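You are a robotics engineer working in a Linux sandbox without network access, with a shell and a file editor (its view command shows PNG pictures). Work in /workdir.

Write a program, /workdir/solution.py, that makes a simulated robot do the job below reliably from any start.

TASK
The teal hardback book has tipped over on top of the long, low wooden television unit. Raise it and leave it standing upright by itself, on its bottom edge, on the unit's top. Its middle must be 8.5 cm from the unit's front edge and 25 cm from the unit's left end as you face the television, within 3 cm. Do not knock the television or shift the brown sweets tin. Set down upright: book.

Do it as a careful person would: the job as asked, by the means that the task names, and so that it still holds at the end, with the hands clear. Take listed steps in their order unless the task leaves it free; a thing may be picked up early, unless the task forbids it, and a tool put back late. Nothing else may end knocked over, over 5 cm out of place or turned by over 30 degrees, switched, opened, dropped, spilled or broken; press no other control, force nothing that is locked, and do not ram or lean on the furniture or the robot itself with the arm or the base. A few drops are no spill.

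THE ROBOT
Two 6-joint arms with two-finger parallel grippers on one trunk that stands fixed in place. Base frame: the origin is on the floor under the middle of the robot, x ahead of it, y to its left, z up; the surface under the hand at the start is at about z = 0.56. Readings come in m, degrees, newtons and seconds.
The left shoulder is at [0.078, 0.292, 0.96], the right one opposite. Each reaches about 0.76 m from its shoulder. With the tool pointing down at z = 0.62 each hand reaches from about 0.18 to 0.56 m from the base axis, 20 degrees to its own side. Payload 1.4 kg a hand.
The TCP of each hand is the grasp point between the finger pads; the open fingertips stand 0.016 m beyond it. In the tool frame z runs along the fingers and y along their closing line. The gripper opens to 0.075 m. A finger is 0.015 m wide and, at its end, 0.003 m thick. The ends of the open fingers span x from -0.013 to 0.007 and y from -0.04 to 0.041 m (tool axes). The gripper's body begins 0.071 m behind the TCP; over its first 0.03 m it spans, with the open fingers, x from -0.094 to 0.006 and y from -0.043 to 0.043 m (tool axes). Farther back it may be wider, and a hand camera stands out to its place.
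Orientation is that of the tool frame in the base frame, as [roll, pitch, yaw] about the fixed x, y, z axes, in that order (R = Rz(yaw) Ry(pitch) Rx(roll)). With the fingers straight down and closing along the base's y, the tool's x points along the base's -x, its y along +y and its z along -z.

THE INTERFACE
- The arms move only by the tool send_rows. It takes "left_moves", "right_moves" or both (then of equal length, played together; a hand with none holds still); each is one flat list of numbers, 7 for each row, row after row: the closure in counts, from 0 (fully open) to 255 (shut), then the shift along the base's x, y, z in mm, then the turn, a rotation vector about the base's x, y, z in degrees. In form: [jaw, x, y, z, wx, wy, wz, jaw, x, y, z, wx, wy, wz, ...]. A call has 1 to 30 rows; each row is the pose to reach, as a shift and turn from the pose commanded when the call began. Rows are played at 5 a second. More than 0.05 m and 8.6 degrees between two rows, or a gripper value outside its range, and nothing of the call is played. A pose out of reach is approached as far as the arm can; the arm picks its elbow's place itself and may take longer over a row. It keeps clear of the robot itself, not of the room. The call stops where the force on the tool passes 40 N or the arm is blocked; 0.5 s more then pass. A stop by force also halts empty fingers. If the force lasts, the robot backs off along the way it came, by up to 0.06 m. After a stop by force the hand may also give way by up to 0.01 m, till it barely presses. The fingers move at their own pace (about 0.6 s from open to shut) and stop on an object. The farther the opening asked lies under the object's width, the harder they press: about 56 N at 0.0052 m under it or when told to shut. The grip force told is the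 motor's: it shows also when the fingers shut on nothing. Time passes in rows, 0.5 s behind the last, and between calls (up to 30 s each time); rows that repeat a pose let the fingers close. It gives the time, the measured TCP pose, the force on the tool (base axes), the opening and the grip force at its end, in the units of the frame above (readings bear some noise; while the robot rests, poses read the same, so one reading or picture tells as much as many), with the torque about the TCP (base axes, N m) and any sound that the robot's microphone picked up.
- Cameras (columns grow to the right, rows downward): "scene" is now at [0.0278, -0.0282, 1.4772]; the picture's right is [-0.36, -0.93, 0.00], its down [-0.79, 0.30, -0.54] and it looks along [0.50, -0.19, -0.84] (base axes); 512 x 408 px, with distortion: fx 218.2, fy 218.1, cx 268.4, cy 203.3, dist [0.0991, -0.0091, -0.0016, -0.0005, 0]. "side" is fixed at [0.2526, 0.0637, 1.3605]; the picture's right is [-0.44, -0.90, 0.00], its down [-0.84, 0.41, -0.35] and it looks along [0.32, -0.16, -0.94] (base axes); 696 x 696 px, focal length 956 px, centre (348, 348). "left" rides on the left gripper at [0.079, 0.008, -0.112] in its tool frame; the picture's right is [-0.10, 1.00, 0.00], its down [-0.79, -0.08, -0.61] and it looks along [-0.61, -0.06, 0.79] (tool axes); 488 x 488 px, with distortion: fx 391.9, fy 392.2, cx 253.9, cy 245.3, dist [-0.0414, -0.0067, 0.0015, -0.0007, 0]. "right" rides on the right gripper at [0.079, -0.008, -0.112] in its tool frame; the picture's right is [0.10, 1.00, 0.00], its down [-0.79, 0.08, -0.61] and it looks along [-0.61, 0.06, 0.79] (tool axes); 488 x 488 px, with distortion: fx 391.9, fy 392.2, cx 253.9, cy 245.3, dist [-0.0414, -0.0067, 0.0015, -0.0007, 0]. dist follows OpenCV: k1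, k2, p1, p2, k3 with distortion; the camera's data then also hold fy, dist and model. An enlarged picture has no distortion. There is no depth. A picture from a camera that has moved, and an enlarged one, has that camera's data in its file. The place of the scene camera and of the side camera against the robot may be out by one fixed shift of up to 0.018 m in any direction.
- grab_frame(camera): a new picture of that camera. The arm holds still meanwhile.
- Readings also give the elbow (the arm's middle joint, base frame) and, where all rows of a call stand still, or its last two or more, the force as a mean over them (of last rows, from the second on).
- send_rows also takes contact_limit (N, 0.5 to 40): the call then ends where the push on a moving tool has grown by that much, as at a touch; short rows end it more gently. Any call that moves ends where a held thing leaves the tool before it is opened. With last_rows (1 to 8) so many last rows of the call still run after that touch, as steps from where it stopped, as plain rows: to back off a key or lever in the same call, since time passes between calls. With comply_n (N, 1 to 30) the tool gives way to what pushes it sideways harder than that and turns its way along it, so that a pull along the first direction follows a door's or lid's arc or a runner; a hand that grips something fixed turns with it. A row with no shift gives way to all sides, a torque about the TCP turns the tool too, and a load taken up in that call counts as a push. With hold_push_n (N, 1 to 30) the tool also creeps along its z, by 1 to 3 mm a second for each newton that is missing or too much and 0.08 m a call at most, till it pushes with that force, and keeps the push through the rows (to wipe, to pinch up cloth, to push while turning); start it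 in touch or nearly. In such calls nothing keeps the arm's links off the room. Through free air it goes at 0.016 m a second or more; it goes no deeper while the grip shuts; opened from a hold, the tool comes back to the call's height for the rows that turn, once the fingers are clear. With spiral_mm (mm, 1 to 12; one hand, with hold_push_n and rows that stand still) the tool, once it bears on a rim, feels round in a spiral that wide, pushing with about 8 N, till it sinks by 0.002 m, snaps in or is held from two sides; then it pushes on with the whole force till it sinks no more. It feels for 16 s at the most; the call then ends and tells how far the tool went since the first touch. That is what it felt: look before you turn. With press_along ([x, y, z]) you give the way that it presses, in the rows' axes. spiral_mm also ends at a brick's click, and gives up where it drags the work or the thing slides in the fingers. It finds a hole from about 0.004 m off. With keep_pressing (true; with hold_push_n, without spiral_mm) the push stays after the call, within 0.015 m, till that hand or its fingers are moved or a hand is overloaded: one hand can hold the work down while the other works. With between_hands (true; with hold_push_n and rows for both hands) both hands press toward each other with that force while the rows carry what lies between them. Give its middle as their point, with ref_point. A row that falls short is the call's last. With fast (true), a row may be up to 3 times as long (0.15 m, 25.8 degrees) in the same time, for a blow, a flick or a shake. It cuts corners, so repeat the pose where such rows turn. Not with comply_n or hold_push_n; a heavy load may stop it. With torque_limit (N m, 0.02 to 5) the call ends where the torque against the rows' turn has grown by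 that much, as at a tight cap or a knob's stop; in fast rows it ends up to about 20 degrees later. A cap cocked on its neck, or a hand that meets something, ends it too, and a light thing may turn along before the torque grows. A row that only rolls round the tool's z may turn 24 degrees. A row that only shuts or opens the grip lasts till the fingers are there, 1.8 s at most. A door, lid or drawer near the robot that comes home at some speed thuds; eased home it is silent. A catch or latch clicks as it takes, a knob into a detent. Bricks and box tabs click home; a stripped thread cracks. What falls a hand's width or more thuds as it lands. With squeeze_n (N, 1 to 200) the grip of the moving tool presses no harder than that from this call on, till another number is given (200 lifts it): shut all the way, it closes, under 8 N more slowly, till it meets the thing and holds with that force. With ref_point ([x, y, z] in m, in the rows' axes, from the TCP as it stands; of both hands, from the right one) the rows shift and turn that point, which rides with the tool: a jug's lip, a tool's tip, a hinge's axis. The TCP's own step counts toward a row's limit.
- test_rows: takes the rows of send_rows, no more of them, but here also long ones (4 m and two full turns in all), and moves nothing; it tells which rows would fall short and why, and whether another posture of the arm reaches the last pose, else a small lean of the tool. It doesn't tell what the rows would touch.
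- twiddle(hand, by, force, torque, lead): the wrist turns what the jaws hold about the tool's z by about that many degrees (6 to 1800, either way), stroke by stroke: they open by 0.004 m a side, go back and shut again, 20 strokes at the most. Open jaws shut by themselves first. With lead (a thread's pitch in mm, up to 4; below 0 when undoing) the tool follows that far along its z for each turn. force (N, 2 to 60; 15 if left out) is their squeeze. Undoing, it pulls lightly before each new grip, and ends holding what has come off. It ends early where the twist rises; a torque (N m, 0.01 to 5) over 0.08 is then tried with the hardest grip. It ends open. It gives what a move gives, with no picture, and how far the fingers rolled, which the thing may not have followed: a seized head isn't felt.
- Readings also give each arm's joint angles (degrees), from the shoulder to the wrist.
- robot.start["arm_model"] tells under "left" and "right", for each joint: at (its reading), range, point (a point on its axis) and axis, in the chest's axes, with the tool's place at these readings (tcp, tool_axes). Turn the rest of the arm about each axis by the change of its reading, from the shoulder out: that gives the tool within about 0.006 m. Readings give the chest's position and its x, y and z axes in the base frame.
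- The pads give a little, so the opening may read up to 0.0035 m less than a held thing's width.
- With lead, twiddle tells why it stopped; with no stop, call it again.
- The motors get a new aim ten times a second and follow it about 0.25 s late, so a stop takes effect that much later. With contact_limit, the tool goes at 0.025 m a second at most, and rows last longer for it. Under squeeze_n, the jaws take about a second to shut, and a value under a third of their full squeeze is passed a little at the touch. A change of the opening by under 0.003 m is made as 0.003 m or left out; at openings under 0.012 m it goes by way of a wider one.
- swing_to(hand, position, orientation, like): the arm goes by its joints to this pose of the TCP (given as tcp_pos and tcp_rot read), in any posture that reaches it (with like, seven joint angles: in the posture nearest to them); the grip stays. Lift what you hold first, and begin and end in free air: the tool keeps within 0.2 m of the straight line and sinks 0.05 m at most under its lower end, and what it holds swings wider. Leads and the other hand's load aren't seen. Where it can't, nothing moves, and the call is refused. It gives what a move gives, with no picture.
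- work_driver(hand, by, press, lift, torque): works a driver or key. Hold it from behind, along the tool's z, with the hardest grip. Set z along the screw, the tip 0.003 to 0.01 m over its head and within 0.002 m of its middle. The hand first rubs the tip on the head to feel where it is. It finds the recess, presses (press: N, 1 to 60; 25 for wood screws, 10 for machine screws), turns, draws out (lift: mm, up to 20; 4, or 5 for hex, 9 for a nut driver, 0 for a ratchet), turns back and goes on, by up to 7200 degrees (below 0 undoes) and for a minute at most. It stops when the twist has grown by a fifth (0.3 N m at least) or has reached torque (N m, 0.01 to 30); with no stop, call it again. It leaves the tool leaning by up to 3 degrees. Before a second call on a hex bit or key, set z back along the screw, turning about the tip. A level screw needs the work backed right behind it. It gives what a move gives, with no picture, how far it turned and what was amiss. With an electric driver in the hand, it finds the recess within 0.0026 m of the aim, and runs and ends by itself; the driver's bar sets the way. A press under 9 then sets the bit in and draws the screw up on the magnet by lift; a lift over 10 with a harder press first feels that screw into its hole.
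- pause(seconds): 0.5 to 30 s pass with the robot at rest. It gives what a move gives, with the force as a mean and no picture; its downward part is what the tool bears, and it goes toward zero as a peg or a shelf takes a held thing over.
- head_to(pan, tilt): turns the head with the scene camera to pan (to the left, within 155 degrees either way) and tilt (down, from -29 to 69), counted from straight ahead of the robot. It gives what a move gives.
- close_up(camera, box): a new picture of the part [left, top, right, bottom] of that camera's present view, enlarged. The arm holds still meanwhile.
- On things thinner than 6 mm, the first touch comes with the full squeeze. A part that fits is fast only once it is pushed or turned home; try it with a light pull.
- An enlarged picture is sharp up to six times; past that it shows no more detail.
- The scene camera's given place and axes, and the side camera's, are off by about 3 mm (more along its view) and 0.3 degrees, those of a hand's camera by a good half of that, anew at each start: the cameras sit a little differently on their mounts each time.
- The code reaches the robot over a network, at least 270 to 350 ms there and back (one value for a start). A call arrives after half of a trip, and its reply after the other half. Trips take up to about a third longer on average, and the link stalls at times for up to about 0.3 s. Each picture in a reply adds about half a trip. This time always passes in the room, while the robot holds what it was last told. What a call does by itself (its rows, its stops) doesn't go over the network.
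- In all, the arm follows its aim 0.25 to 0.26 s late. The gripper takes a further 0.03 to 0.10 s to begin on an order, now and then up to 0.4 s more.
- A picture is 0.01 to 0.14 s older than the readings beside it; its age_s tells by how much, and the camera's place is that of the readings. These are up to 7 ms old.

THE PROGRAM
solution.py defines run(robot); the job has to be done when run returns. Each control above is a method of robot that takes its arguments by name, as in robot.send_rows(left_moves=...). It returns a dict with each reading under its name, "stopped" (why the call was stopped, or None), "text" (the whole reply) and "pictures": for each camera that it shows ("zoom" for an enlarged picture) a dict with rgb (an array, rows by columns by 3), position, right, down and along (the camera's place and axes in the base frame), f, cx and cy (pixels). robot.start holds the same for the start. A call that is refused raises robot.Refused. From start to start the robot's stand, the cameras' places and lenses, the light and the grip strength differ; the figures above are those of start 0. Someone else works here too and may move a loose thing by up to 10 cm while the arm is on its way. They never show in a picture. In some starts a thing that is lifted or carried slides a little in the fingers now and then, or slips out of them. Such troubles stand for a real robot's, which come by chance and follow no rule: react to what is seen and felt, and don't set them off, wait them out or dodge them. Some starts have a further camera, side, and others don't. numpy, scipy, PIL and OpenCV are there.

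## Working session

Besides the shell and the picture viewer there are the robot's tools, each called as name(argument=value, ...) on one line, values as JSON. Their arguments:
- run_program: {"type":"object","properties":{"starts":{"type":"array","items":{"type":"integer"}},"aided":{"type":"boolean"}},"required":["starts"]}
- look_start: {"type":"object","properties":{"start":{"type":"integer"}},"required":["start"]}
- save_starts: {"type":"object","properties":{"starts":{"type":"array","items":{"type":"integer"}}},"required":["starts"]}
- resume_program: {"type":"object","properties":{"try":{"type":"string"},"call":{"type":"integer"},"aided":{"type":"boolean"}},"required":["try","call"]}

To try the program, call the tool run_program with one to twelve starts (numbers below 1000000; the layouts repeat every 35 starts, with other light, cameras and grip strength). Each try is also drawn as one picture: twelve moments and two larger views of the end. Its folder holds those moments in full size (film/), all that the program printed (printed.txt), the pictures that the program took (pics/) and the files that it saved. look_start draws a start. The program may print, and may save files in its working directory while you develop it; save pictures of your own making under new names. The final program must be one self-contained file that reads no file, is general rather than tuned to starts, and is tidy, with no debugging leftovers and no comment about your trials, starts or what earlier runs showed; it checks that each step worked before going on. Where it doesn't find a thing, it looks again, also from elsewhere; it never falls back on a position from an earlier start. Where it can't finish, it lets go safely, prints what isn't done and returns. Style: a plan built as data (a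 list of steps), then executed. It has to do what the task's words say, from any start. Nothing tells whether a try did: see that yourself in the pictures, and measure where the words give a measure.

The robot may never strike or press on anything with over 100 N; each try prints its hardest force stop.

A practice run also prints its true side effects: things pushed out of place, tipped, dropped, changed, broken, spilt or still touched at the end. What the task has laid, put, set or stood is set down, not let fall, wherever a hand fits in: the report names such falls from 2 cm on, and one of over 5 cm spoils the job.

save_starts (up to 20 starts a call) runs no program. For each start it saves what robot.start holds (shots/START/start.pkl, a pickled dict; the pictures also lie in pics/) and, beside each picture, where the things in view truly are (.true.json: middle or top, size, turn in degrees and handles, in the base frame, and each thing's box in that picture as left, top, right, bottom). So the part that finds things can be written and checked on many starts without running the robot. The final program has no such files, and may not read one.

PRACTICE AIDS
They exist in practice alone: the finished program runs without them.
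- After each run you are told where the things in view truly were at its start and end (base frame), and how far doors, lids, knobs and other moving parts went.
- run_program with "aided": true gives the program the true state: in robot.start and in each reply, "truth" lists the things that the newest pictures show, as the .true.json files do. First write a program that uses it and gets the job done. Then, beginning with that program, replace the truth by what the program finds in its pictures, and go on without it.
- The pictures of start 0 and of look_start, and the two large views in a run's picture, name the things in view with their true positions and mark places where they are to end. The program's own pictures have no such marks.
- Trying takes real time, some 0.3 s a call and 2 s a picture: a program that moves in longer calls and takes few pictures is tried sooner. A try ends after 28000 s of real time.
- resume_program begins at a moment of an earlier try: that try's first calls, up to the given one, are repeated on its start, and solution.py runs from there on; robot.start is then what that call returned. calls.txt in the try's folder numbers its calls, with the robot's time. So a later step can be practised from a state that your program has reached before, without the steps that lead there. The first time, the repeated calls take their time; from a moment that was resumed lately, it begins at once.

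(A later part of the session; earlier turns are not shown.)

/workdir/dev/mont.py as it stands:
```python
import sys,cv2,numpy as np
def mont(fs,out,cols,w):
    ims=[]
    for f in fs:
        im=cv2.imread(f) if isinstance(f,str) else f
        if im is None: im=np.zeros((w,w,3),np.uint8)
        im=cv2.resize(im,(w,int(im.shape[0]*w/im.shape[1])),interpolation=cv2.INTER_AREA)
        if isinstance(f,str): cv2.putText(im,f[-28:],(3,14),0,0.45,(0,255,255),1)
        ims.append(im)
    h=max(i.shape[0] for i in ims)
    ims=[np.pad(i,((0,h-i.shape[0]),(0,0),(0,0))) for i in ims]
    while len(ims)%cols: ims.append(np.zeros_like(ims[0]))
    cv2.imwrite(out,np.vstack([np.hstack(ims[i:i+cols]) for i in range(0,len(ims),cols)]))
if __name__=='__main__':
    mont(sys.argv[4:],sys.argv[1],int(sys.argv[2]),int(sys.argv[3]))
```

View /workdir/dev/m1.png

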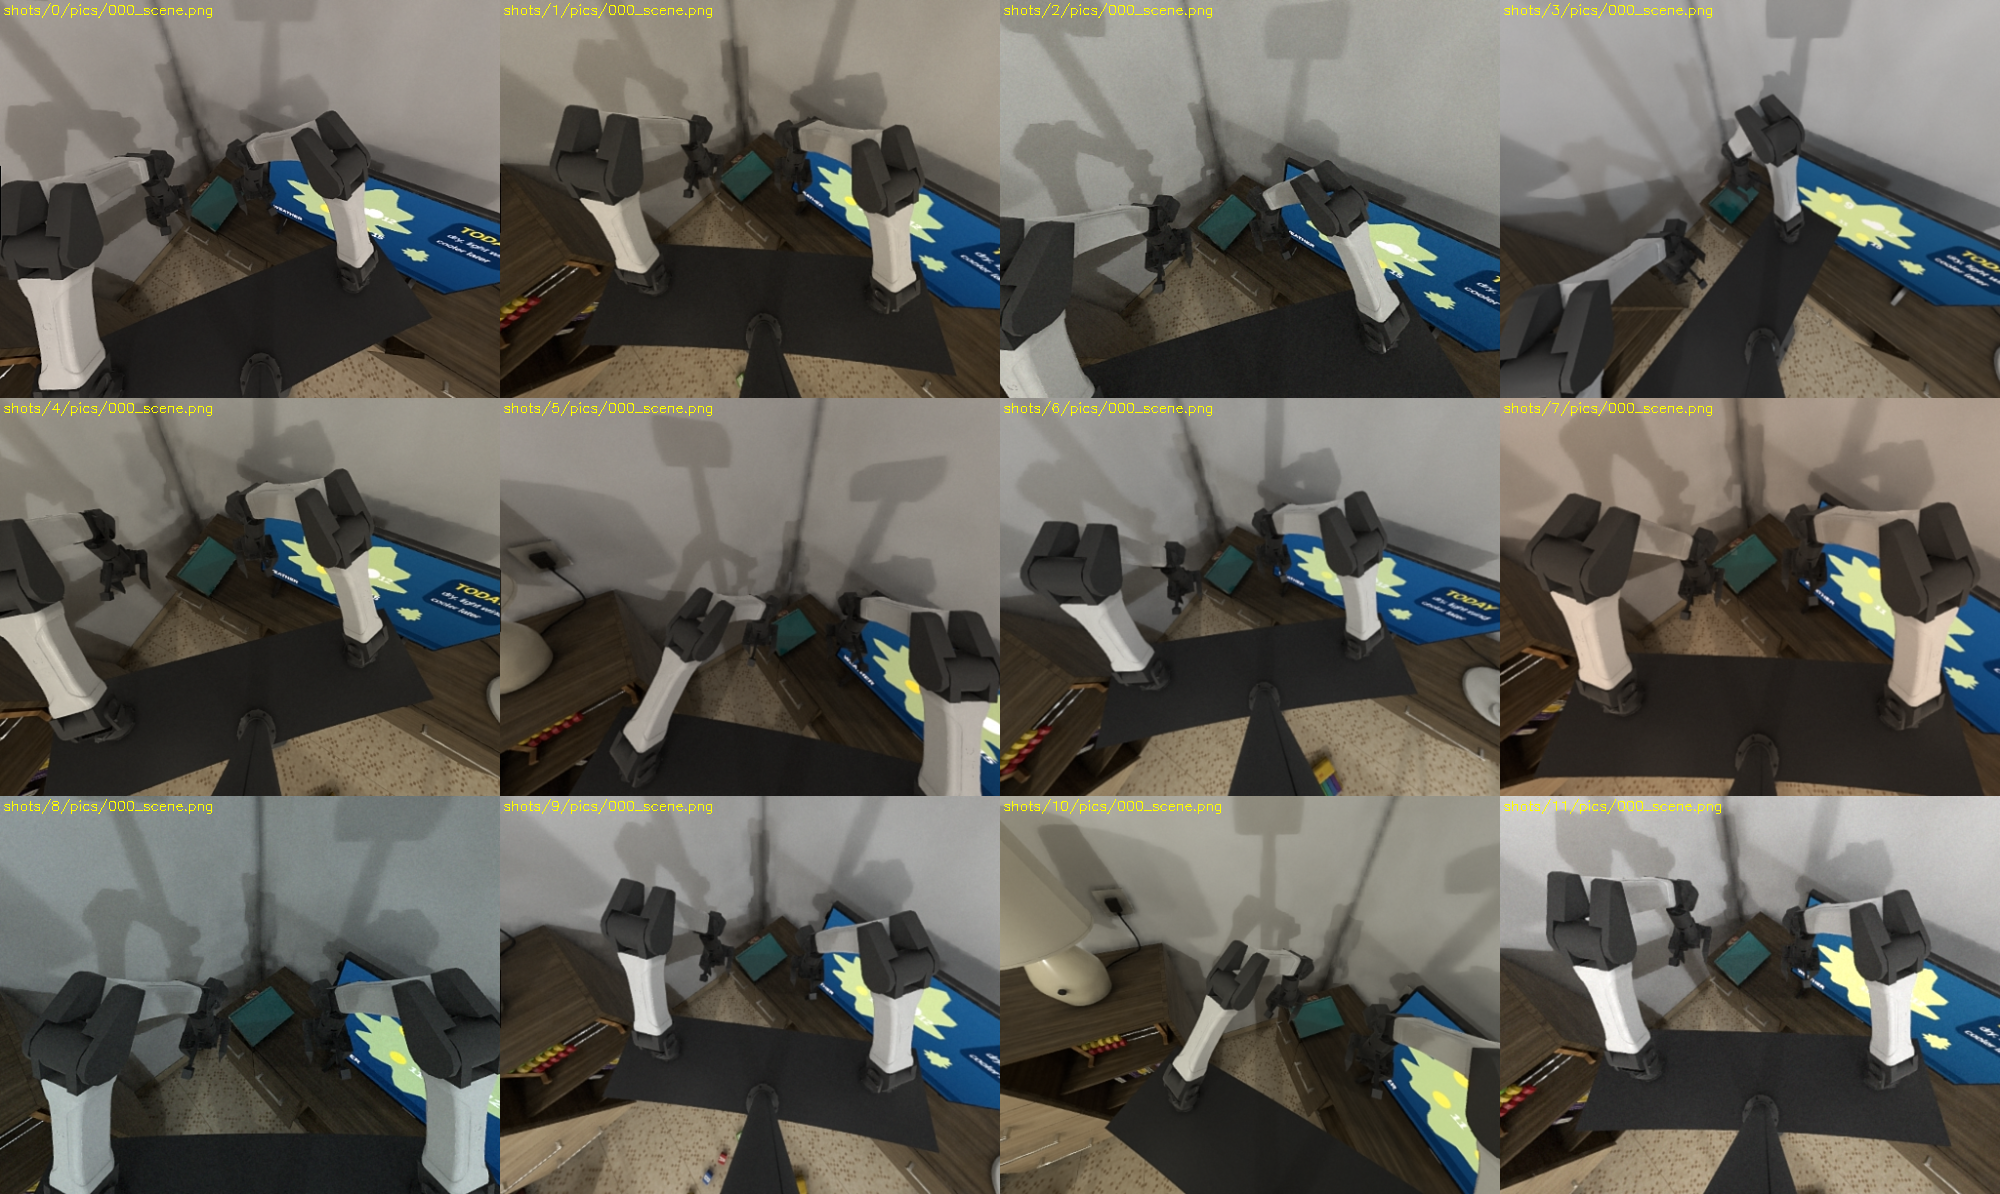

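View /workdir/dev/m2.png

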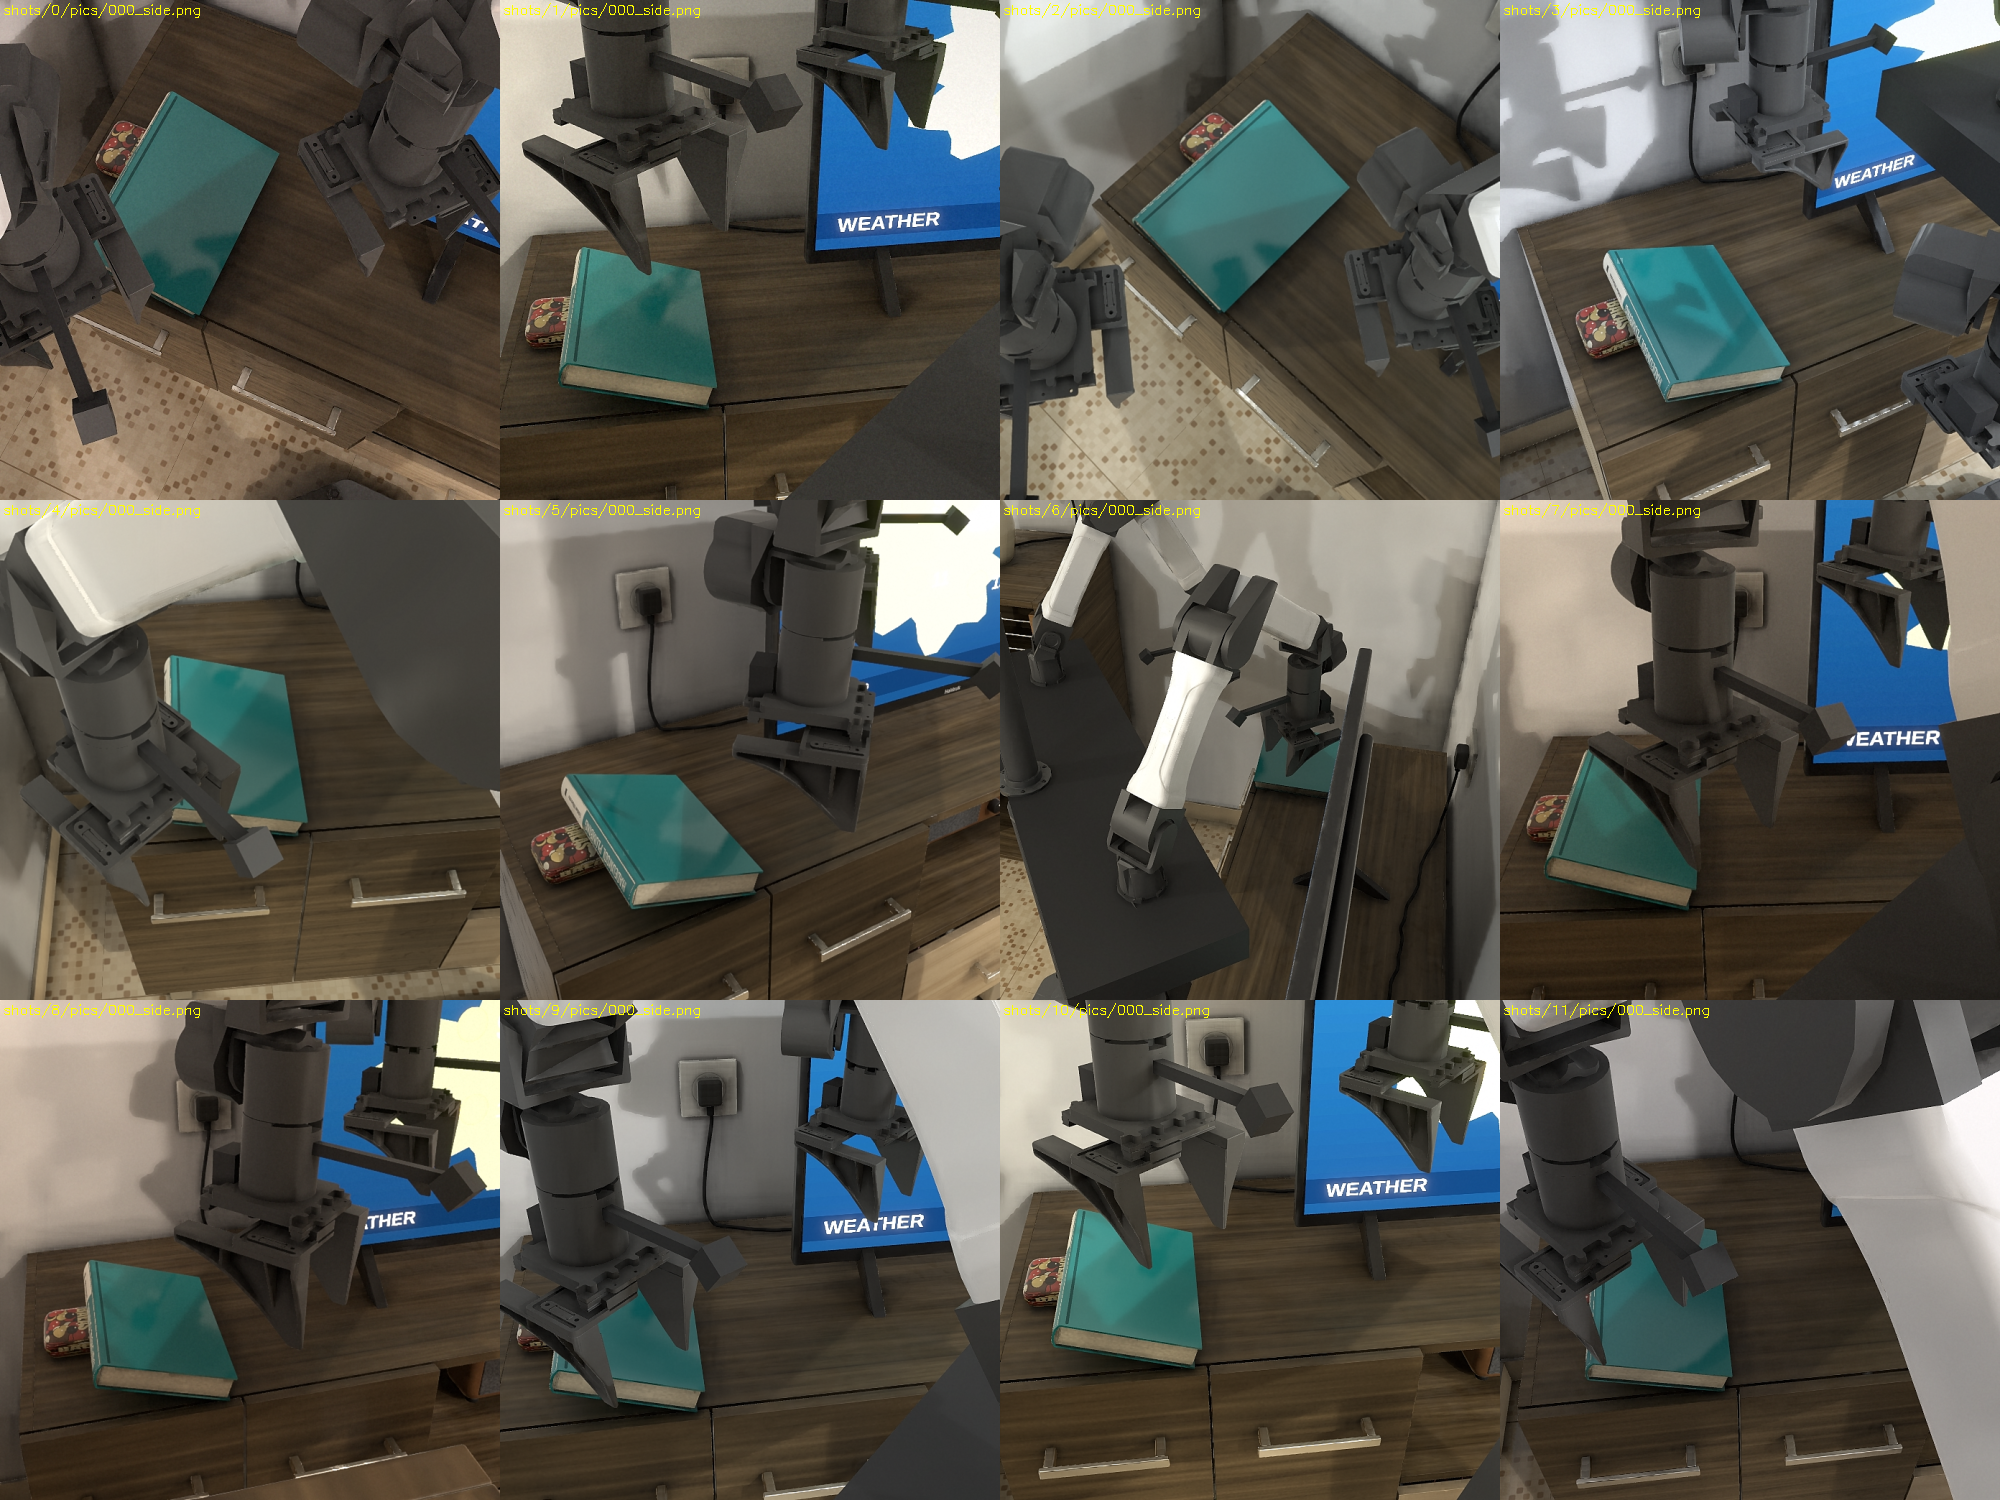

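```bash
cd /workdir; cat > dev/table.py <<'E'
import json,pickle,glob,numpy as np
for s in range(35):
    d=pickle.load(open(f'shots/{s}/start.pkl','rb'))
    T={}
    for f in glob.glob(f'shots/{s}/pics/*.true.json'):
        for t in json.load(open(f))['things']: T[t['name']]=t
    b=T['book'];tv=T.get('television');tin=T.get('sweets tin')
    a=np.radians(tin['yaw']) if tin else np.radians(b['yaw']+90)
    u=np.array([np.cos(a),np.sin(a)]); v=np.array([np.sin(a),-np.cos(a)])
    rel=lambda t: None if t is None else np.round([(np.array(t['centre'][:2])-b['centre'][:2])@u,(np.array(t['centre'][:2])-b['centre'][:2])@v],3).tolist()
    print(s,'side' in d['pictures'],b['centre'],b['size'],b['yaw'],b['foot_top_z'],'tin',rel(tin),tin and tin['yaw'],'tv',rel(tv),'| L',d['left_tcp_pos'],'R',d['right_tcp_pos'],d['head pan, tilt'], d['pictures']['scene']['f'],d['pictures']['scene']['rgb'].shape[:2],d['pictures']['left']['f'],d['pictures']['left']['rgb'].shape[:2])
E
python3 dev/table.py
```

```text
0 True [0.597, -0.013, 0.6] [0.032, 0.16, 0.235] 39.0 [0.56, 0.641] tin [-0.045, 0.083] 130.0 tv [-0.108, -0.587] | L [0.4176, 0.1241, 0.8265] R [0.3691, -0.1417, 0.8375] [-20.9, 57.6] 218.2 (408, 512) 391.9 (488, 488)
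1 True [0.593, 0.126, 0.6] [0.032, 0.16, 0.235] 51.0 [0.56, 0.641] tin [-0.045, 0.084] 141.0 tv [-0.113, -0.586] | L [0.3836, 0.233, 0.835] R [0.3883, -0.0749, 0.838] [3.7, 63.3] 203.8 (408, 512) 391.9 (488, 488)
2 True [0.624, 0.006, 0.6] [0.032, 0.16, 0.235] 41.0 [0.56, 0.641] tin [-0.044, 0.085] 131.0 tv [-0.11, -0.586] | L [0.3531, 0.1781, 0.813] R [0.3714, -0.134, 0.7513] [-13.5, 52.2] 222.7 (408, 512) 391.9 (488, 488)
3 True [0.439, -0.394, 0.6] [0.032, 0.16, 0.235] 0.0 [0.56, 0.641] tin [-0.045, 0.084] 90.0 tv None | L [0.2741, -0.0232, 0.7461] R [0.2874, -0.3854, 0.8011] [-53.7, 59.5] 187.3 (408, 512) 391.9 (488, 488)
4 True [0.607, 0.07, 0.6] [0.032, 0.16, 0.235] 46.0 [0.56, 0.641] tin [-0.045, 0.083] 137.0 tv [-0.109, -0.588] | L [0.4485, 0.2926, 0.7937] R [0.3818, -0.1034, 0.8427] [-14.4, 65.9] 228.2 (408, 512) 391.9 (488, 488)
5 True [0.643, -0.033, 0.6] [0.032, 0.16, 0.235] 43.0 [0.56, 0.641] tin [-0.044, 0.084] 133.0 tv [-0.11, -0.586] | L [0.4113, 0.0917, 0.7759] R [0.4178, -0.2016, 0.8145] [8.7, 47.5] 203.7 (408, 512) 391.9 (488, 488)
6 True [0.574, 0.104, 0.6] [0.032, 0.16, 0.235] 51.0 [0.56, 0.641] tin [-0.045, 0.084] 142.0 tv [-0.11, -0.587] | L [0.3422, 0.2506, 0.7611] R [0.3809, -0.0998, 0.8331] [-8.1, 66.5] 186.0 (408, 512) 391.9 (488, 488)
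7 True [0.623, 0.093, 0.6] [0.032, 0.16, 0.235] 46.0 [0.56, 0.641] tin [-0.044, 0.084] 136.0 tv [-0.116, -0.585] | L [0.3446, 0.1932, 0.7722] R [0.3778, -0.1115, 0.8362] [2.4, 63.7] 245.9 (408, 512) 391.9 (488, 488)
8 True [0.643, 0.011, 0.6] [0.032, 0.16, 0.235] 42.0 [0.56, 0.641] tin None None tv [-0.116, -0.586] | L [0.36, 0.1673, 0.8041] R [0.358, -0.1683, 0.7935] [-0.3, 51.8] 256.9 (408, 512) 391.9 (488, 488)
9 True [0.597, 0.092, 0.6] [0.032, 0.16, 0.235] 48.0 [0.56, 0.641] tin [-0.046, 0.083] 139.0 tv [-0.109, -0.587] | L [0.3845, 0.242, 0.7582] R [0.3771, -0.1173, 0.762] [7.7, 67.5] 191.6 (408, 512) 391.9 (488, 488)
10 True [0.659, 0.08, 0.6] [0.032, 0.16, 0.235] 47.0 [0.56, 0.641] tin [-0.044, 0.083] 137.0 tv [-0.115, -0.586] | L [0.4377, 0.189, 0.8253] R [0.376, -0.119, 0.8008] [27.8, 51.2] 210.6 (408, 512) 391.9 (488, 488)
11 True [0.594, 0.114, 0.6] [0.032, 0.16, 0.235] 51.0 [0.56, 0.641] tin [-0.046, 0.083] 141.0 tv [-0.11, -0.588] | L [0.417, 0.2509, 0.84] R [0.3753, -0.1138, 0.8006] [2.0, 66.0] 214.1 (408, 512) 391.9 (488, 488)
12 True [0.652, -0.041, 0.6] [0.032, 0.16, 0.235] 38.0 [0.56, 0.641] tin None None tv [-0.115, -0.586] | L [0.3788, 0.1109, 0.8445] R [0.3459, -0.1879, 0.8177] [16.5, 59.1] 194.6 (408, 512) 391.9 (488, 488)
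13 True [0.594, 0.13, 0.6] [0.032, 0.16, 0.235] 51.0 [0.56, 0.641] tin [-0.044, 0.084] 141.0 tv [-0.118, -0.585] | L [0.3392, 0.2057, 0.7952] R [0.3188, -0.0985, 0.8416] [14.8, 68.8] 179.7 (408, 512) 391.9 (488, 488)
14 True [0.64, -0.017, 0.6] [0.032, 0.16, 0.235] 43.0 [0.56, 0.641] tin None None tv [-0.115, -0.585] | L [0.3713, 0.1364, 0.8443] R [0.3593, -0.1659, 0.8064] [-9.5, 61.7] 180.2 (408, 512) 391.9 (488, 488)
15 True [0.632, 0.066, 0.6] [0.032, 0.16, 0.235] 44.0 [0.56, 0.641] tin [-0.045, 0.084] 134.0 tv [-0.112, -0.586] | L [0.4426, 0.2323, 0.8022] R [0.3682, -0.144, 0.7472] [23.8, 56.3] 239.5 (408, 512) 391.9 (488, 488)
16 True [0.645, 0.06, 0.6] [0.032, 0.16, 0.235] 48.0 [0.56, 0.641] tin None None tv [-0.111, -0.586] | L [0.3362, 0.2115, 0.8324] R [0.3759, -0.1151, 0.8454] [-13.1, 65.1] 231.4 (408, 512) 391.9 (488, 488)
17 True [0.514, -0.392, 0.6] [0.032, 0.16, 0.235] 6.0 [0.56, 0.641] tin [-0.046, 0.084] 97.0 tv [-0.11, -0.586] | L [0.3342, -0.004, 0.7969] R [0.2715, -0.3683, 0.7688] [-48.7, 61.8] 225.3 (408, 512) 391.9 (488, 488)
18 True [0.629, -0.02, 0.6] [0.032, 0.16, 0.235] 45.0 [0.56, 0.641] tin [-0.044, 0.083] 135.0 tv [-0.115, -0.586] | L [0.3769, 0.1177, 0.8087] R [0.3632, -0.156, 0.7438] [-16.3, 66.4] 217.7 (408, 512) 391.9 (488, 488)
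19 True [0.632, 0.073, 0.6] [0.032, 0.16, 0.235] 46.0 [0.56, 0.641] tin [-0.045, 0.083] 136.0 tv [-0.114, -0.586] | L [0.3506, 0.1812, 0.7985] R [0.374, -0.1281, 0.7578] [13.3, 66.2] 221.5 (408, 512) 391.9 (488, 488)
20 True [0.496, -0.419, 0.6] [0.032, 0.16, 0.235] 4.0 [0.56, 0.641] tin [-0.045, 0.084] 94.0 tv None | L [0.271, -0.0311, 0.7651] R [0.34, -0.3891, 0.7656] [-27.6, 66.4] 245.4 (408, 512) 391.9 (488, 488)
21 True [0.65, -0.01, 0.6] [0.032, 0.16, 0.235] 39.0 [0.56, 0.641] tin [-0.045, 0.084] 129.0 tv [-0.111, -0.586] | L [0.3834, 0.1052, 0.759] R [0.3718, -0.1982, 0.7908] [18.9, 56.9] 196.1 (408, 512) 391.9 (488, 488)
22 True [0.649, 0.054, 0.6] [0.032, 0.16, 0.235] 43.0 [0.56, 0.641] tin [-0.045, 0.084] 133.0 tv [-0.115, -0.587] | L [0.4119, 0.2135, 0.7465] R [0.3615, -0.1606, 0.8268] [20.6, 50.8] 245.7 (408, 512) 391.9 (488, 488)
23 True [0.65, -0.022, 0.6] [0.032, 0.16, 0.235] 39.0 [0.56, 0.641] tin [-0.045, 0.084] 129.0 tv [-0.113, -0.586] | L [0.3829, 0.1005, 0.7813] R [0.3415, -0.1975, 0.8189] [-12.4, 49.7] 210.7 (408, 512) 391.9 (488, 488)
24 True [0.416, 0.481, 0.6] [0.032, 0.16, 0.235] 95.0 [0.56, 0.641] tin [-0.045, 0.084] -175.0 tv [-0.11, -0.586] | L [0.3543, 0.3747, 0.8159] R [0.2726, 0.0205, 0.8486] [52.4, 57.4] 226.2 (408, 512) 391.9 (488, 488)
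25 True [0.621, -0.037, 0.6] [0.032, 0.16, 0.235] 38.0 [0.56, 0.641] tin [-0.045, 0.084] 128.0 tv [-0.113, -0.586] | L [0.3883, 0.0839, 0.8062] R [0.3495, -0.1835, 0.8107] [11.2, 68.8] 190.2 (408, 512) 391.9 (488, 488)
26 True [0.622, -0.011, 0.6] [0.032, 0.16, 0.235] 39.0 [0.56, 0.641] tin None None tv [-0.116, -0.585] | L [0.3624, 0.1572, 0.8357] R [0.3404, -0.2018, 0.7953] [-5.7, 49.3] 223.5 (408, 512) 391.9 (488, 488)
27 True [0.641, 0.091, 0.6] [0.032, 0.16, 0.235] 48.0 [0.56, 0.641] tin [-0.044, 0.084] 138.0 tv [-0.112, -0.587] | L [0.3486, 0.1895, 0.7598] R [0.3812, -0.1012, 0.8437] [-5.0, 58.5] 210.7 (408, 512) 391.9 (488, 488)
28 True [0.627, -0.08, 0.6] [0.032, 0.16, 0.235] 39.0 [0.56, 0.641] tin [-0.046, 0.084] 130.0 tv [-0.108, -0.587] | L [0.4237, 0.1238, 0.7974] R [0.3075, -0.3002, 0.7712] [-3.4, 52.4] 184.8 (408, 512) 391.9 (488, 488)
29 True [0.667, 0.008, 0.6] [0.032, 0.16, 0.235] 42.0 [0.56, 0.641] tin [-0.045, 0.085] 132.0 tv [-0.113, -0.586] | L [0.3715, 0.134, 0.751] R [0.3462, -0.1927, 0.7841] [-15.2, 59.0] 248.9 (408, 512) 391.9 (488, 488)
30 True [0.5, -0.404, 0.6] [0.032, 0.16, 0.235] 5.0 [0.56, 0.641] tin [-0.045, 0.084] 95.0 tv None | L [0.2724, -0.033, 0.7888] R [0.3537, -0.4106, 0.7481] [-19.7, 68.8] 184.1 (408, 512) 391.9 (488, 488)
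31 True [0.645, -0.001, 0.6] [0.032, 0.16, 0.235] 46.0 [0.56, 0.641] tin [-0.044, 0.084] 136.0 tv [-0.114, -0.586] | L [0.366, 0.1531, 0.7617] R [0.41, -0.1555, 0.8506] [-16.6, 53.4] 233.4 (408, 512) 391.9 (488, 488)
32 True [0.655, -0.018, 0.6] [0.032, 0.16, 0.235] 39.0 [0.56, 0.641] tin [-0.044, 0.084] 129.0 tv [-0.114, -0.585] | L [0.4049, 0.1736, 0.8191] R [0.3892, -0.1986, 0.7527] [5.7, 60.8] 246.1 (408, 512) 391.9 (488, 488)
33 True [0.659, -0.017, 0.6] [0.032, 0.16, 0.235] 40.0 [0.56, 0.641] tin None None tv [-0.115, -0.586] | L [0.3785, 0.114, 0.8221] R [0.3922, -0.1576, 0.8045] [1.5, 68.8] 182.2 (408, 512) 391.9 (488, 488)
34 True [0.638, -0.019, 0.6] [0.032, 0.16, 0.235] 43.0 [0.56, 0.641] tin [-0.044, 0.084] 133.0 tv [-0.116, -0.585] | L [0.4399, 0.1995, 0.7813] R [0.365, -0.1528, 0.7648] [6.4, 65.3] 252.2 (408, 512) 391.9 (488, 488)
```

look_start(start=3)

```text
time: 0.0
left_tcp_pos: [0.2741, -0.0232, 0.7461]
left_tcp_rot: [-179.7, 0.6, 179.8]
left_contact_force: [-0.4, -0.4, -0.2]
left_wrist_torque: [-0.03, 0.01, 0.02]
left_gripper_width: 0.0751
left_grip_force: 0.1
left_joint angles: [51.5, 46.6, 0.0, 95.0, 37.8, 90.3, 51.3]
left_elbow: [0.1921, 0.1341, 1.141]
right_tcp_pos: [0.2874, -0.3854, 0.8011]
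right_tcp_rot: [179.9, 0.4, 179.9]
right_contact_force: [0.1, -0.2, 0.6]
right_wrist_torque: [0.0, -0.02, -0.01]
right_gripper_width: 0.0751
right_grip_force: 0.1
right_joint angles: [-17.7, 17.0, 0.0, 129.3, 33.3, 89.7, -17.6]
right_elbow: [0.153, -0.33, 1.212]
chest position: [-0.0001, 0.0001, 0.96]
chest axes: [[1.0, 0.0, 0.0], [0.0, 1.0, 0.0], [0.0, 0.0, 1.0]]
head pan, tilt: [-53.7, 59.5]
pictures: runs/003_start3/pics/000_scene.png, runs/003_start3/pics/000_right.png, runs/003_start3/pics/000_left.png, runs/003_start3/pics/000_side.png
```

View /workdir/runs/003_start3/pics/000_side.png

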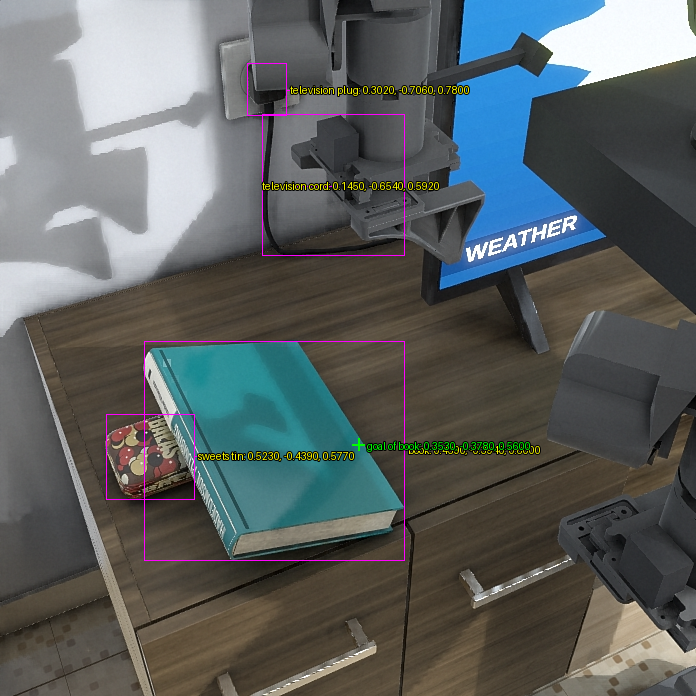

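```bash
cd /workdir; python3 dev/mont.py dev/m1.png 4 500 shots/{12..23}/pics/000_side.png; python3 dev/mont.py dev/m2.png 4 500 shots/{24..34}/pics/000_side.png; python3 dev/mont.py dev/m3.png 4 500 shots/{3,17,20,24,30,28,10,12}/pics/000_scene.png
```

```text
(no output)
```

View /workdir/dev/m1.png

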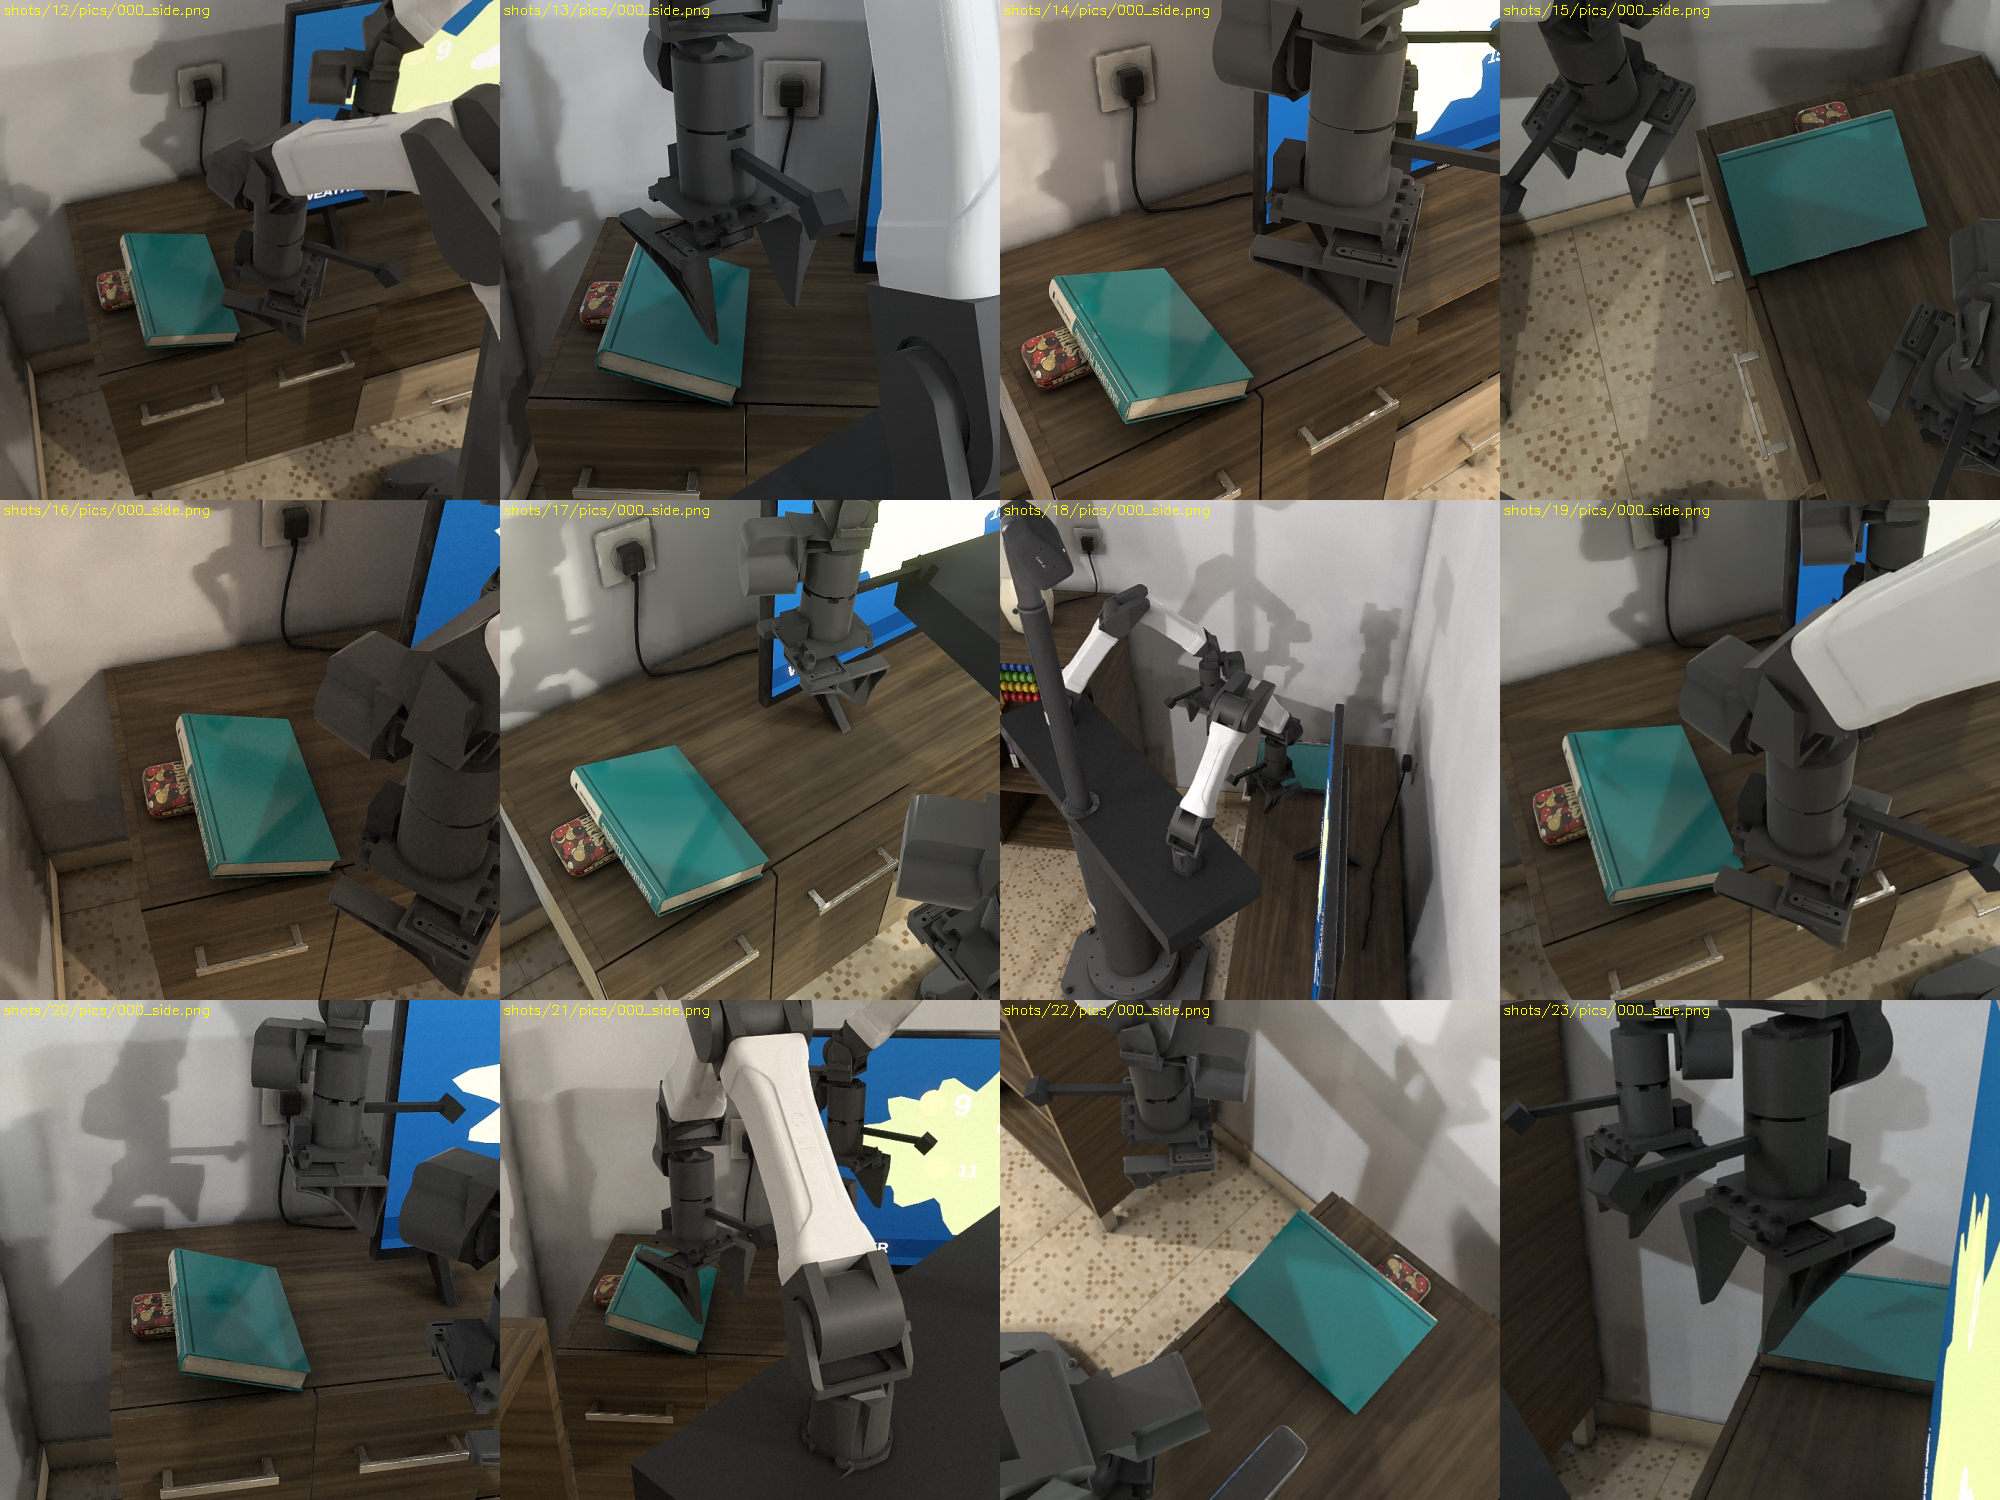

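View /workdir/dev/m3.png

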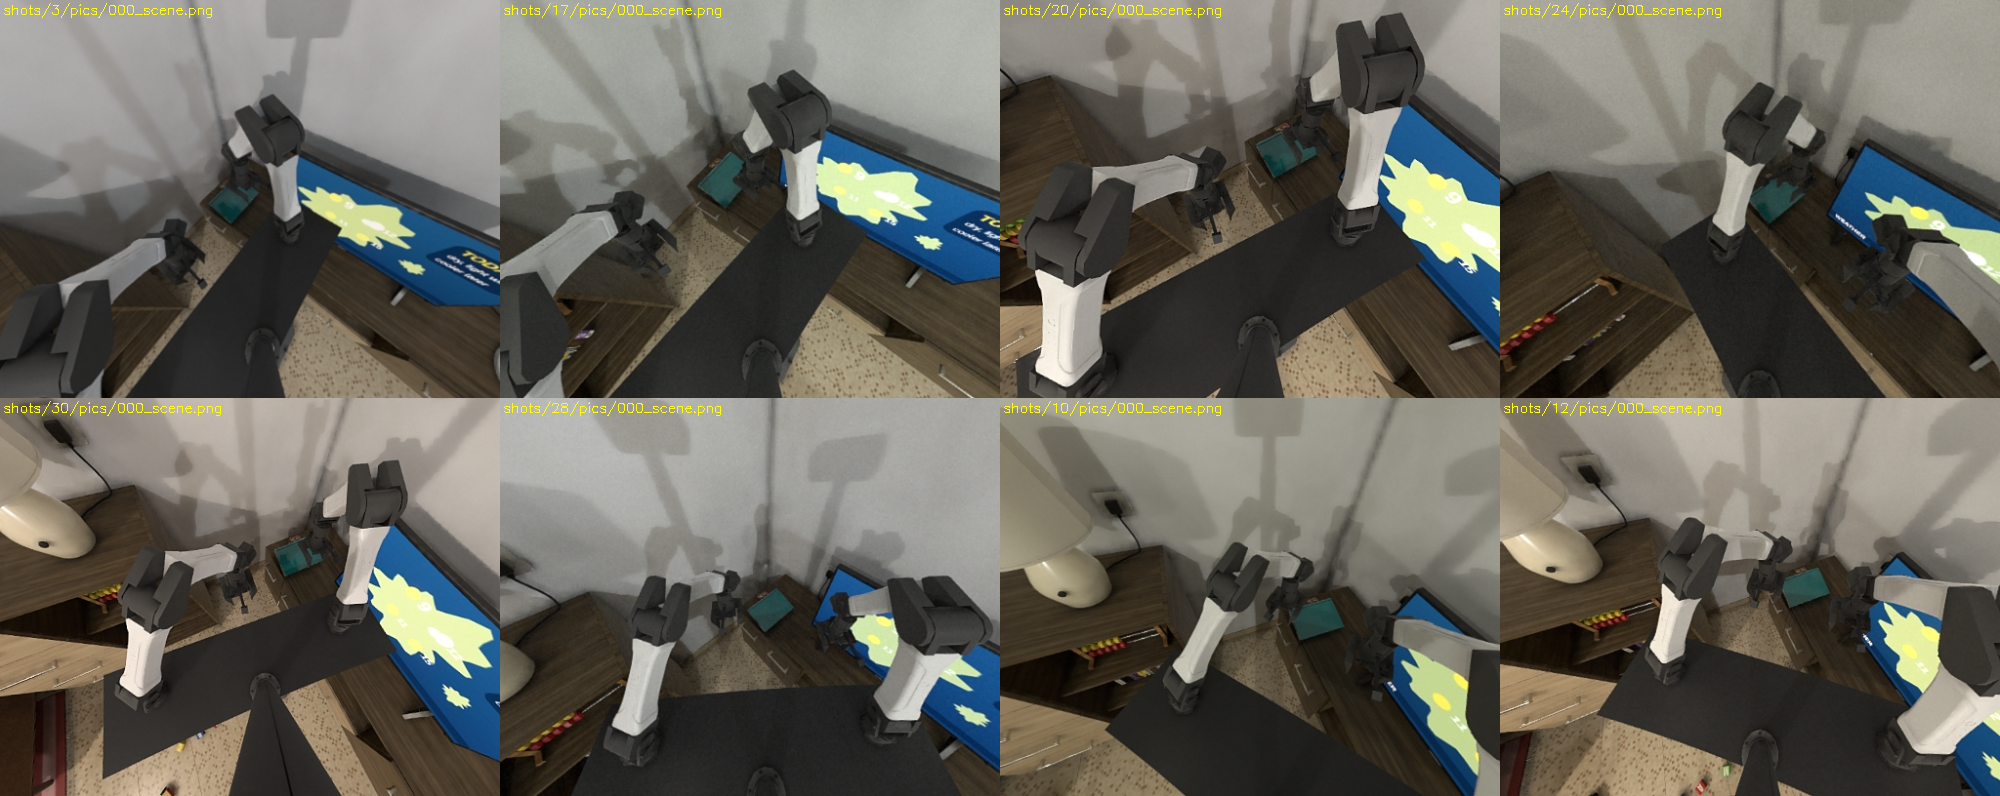

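```bash
cd /workdir; python3 -c "
import cv2,numpy as np
a=cv2.imread('shots/14/pics/000_side.png')[350:620,30:380]; a=cv2.resize(a,None,fx=2.4,fy=2.4,interpolation=cv2.INTER_CUBIC)
b=cv2.imread('shots/1/pics/000_side.png')[0:400,0:440]; b=cv2.resize(b,None,fx=1.62,fy=1.62,interpolation=cv2.INTER_CUBIC)
c=cv2.imread('shots/14/pics/000_side.png')[80:500,280:696]; c=cv2.resize(c,None,fx=1.54,fy=1.54,interpolation=cv2.INTER_CUBIC)
h=min(a.shape[0],b.shape[0],c.shape[0])
im=np.hstack([a[:h],b[:h],c[:h]]); im=(255*(im/255.)**0.7).astype(np.uint8)
cv2.imwrite('dev/m1.png',im)"
```

```text
(no output)
```

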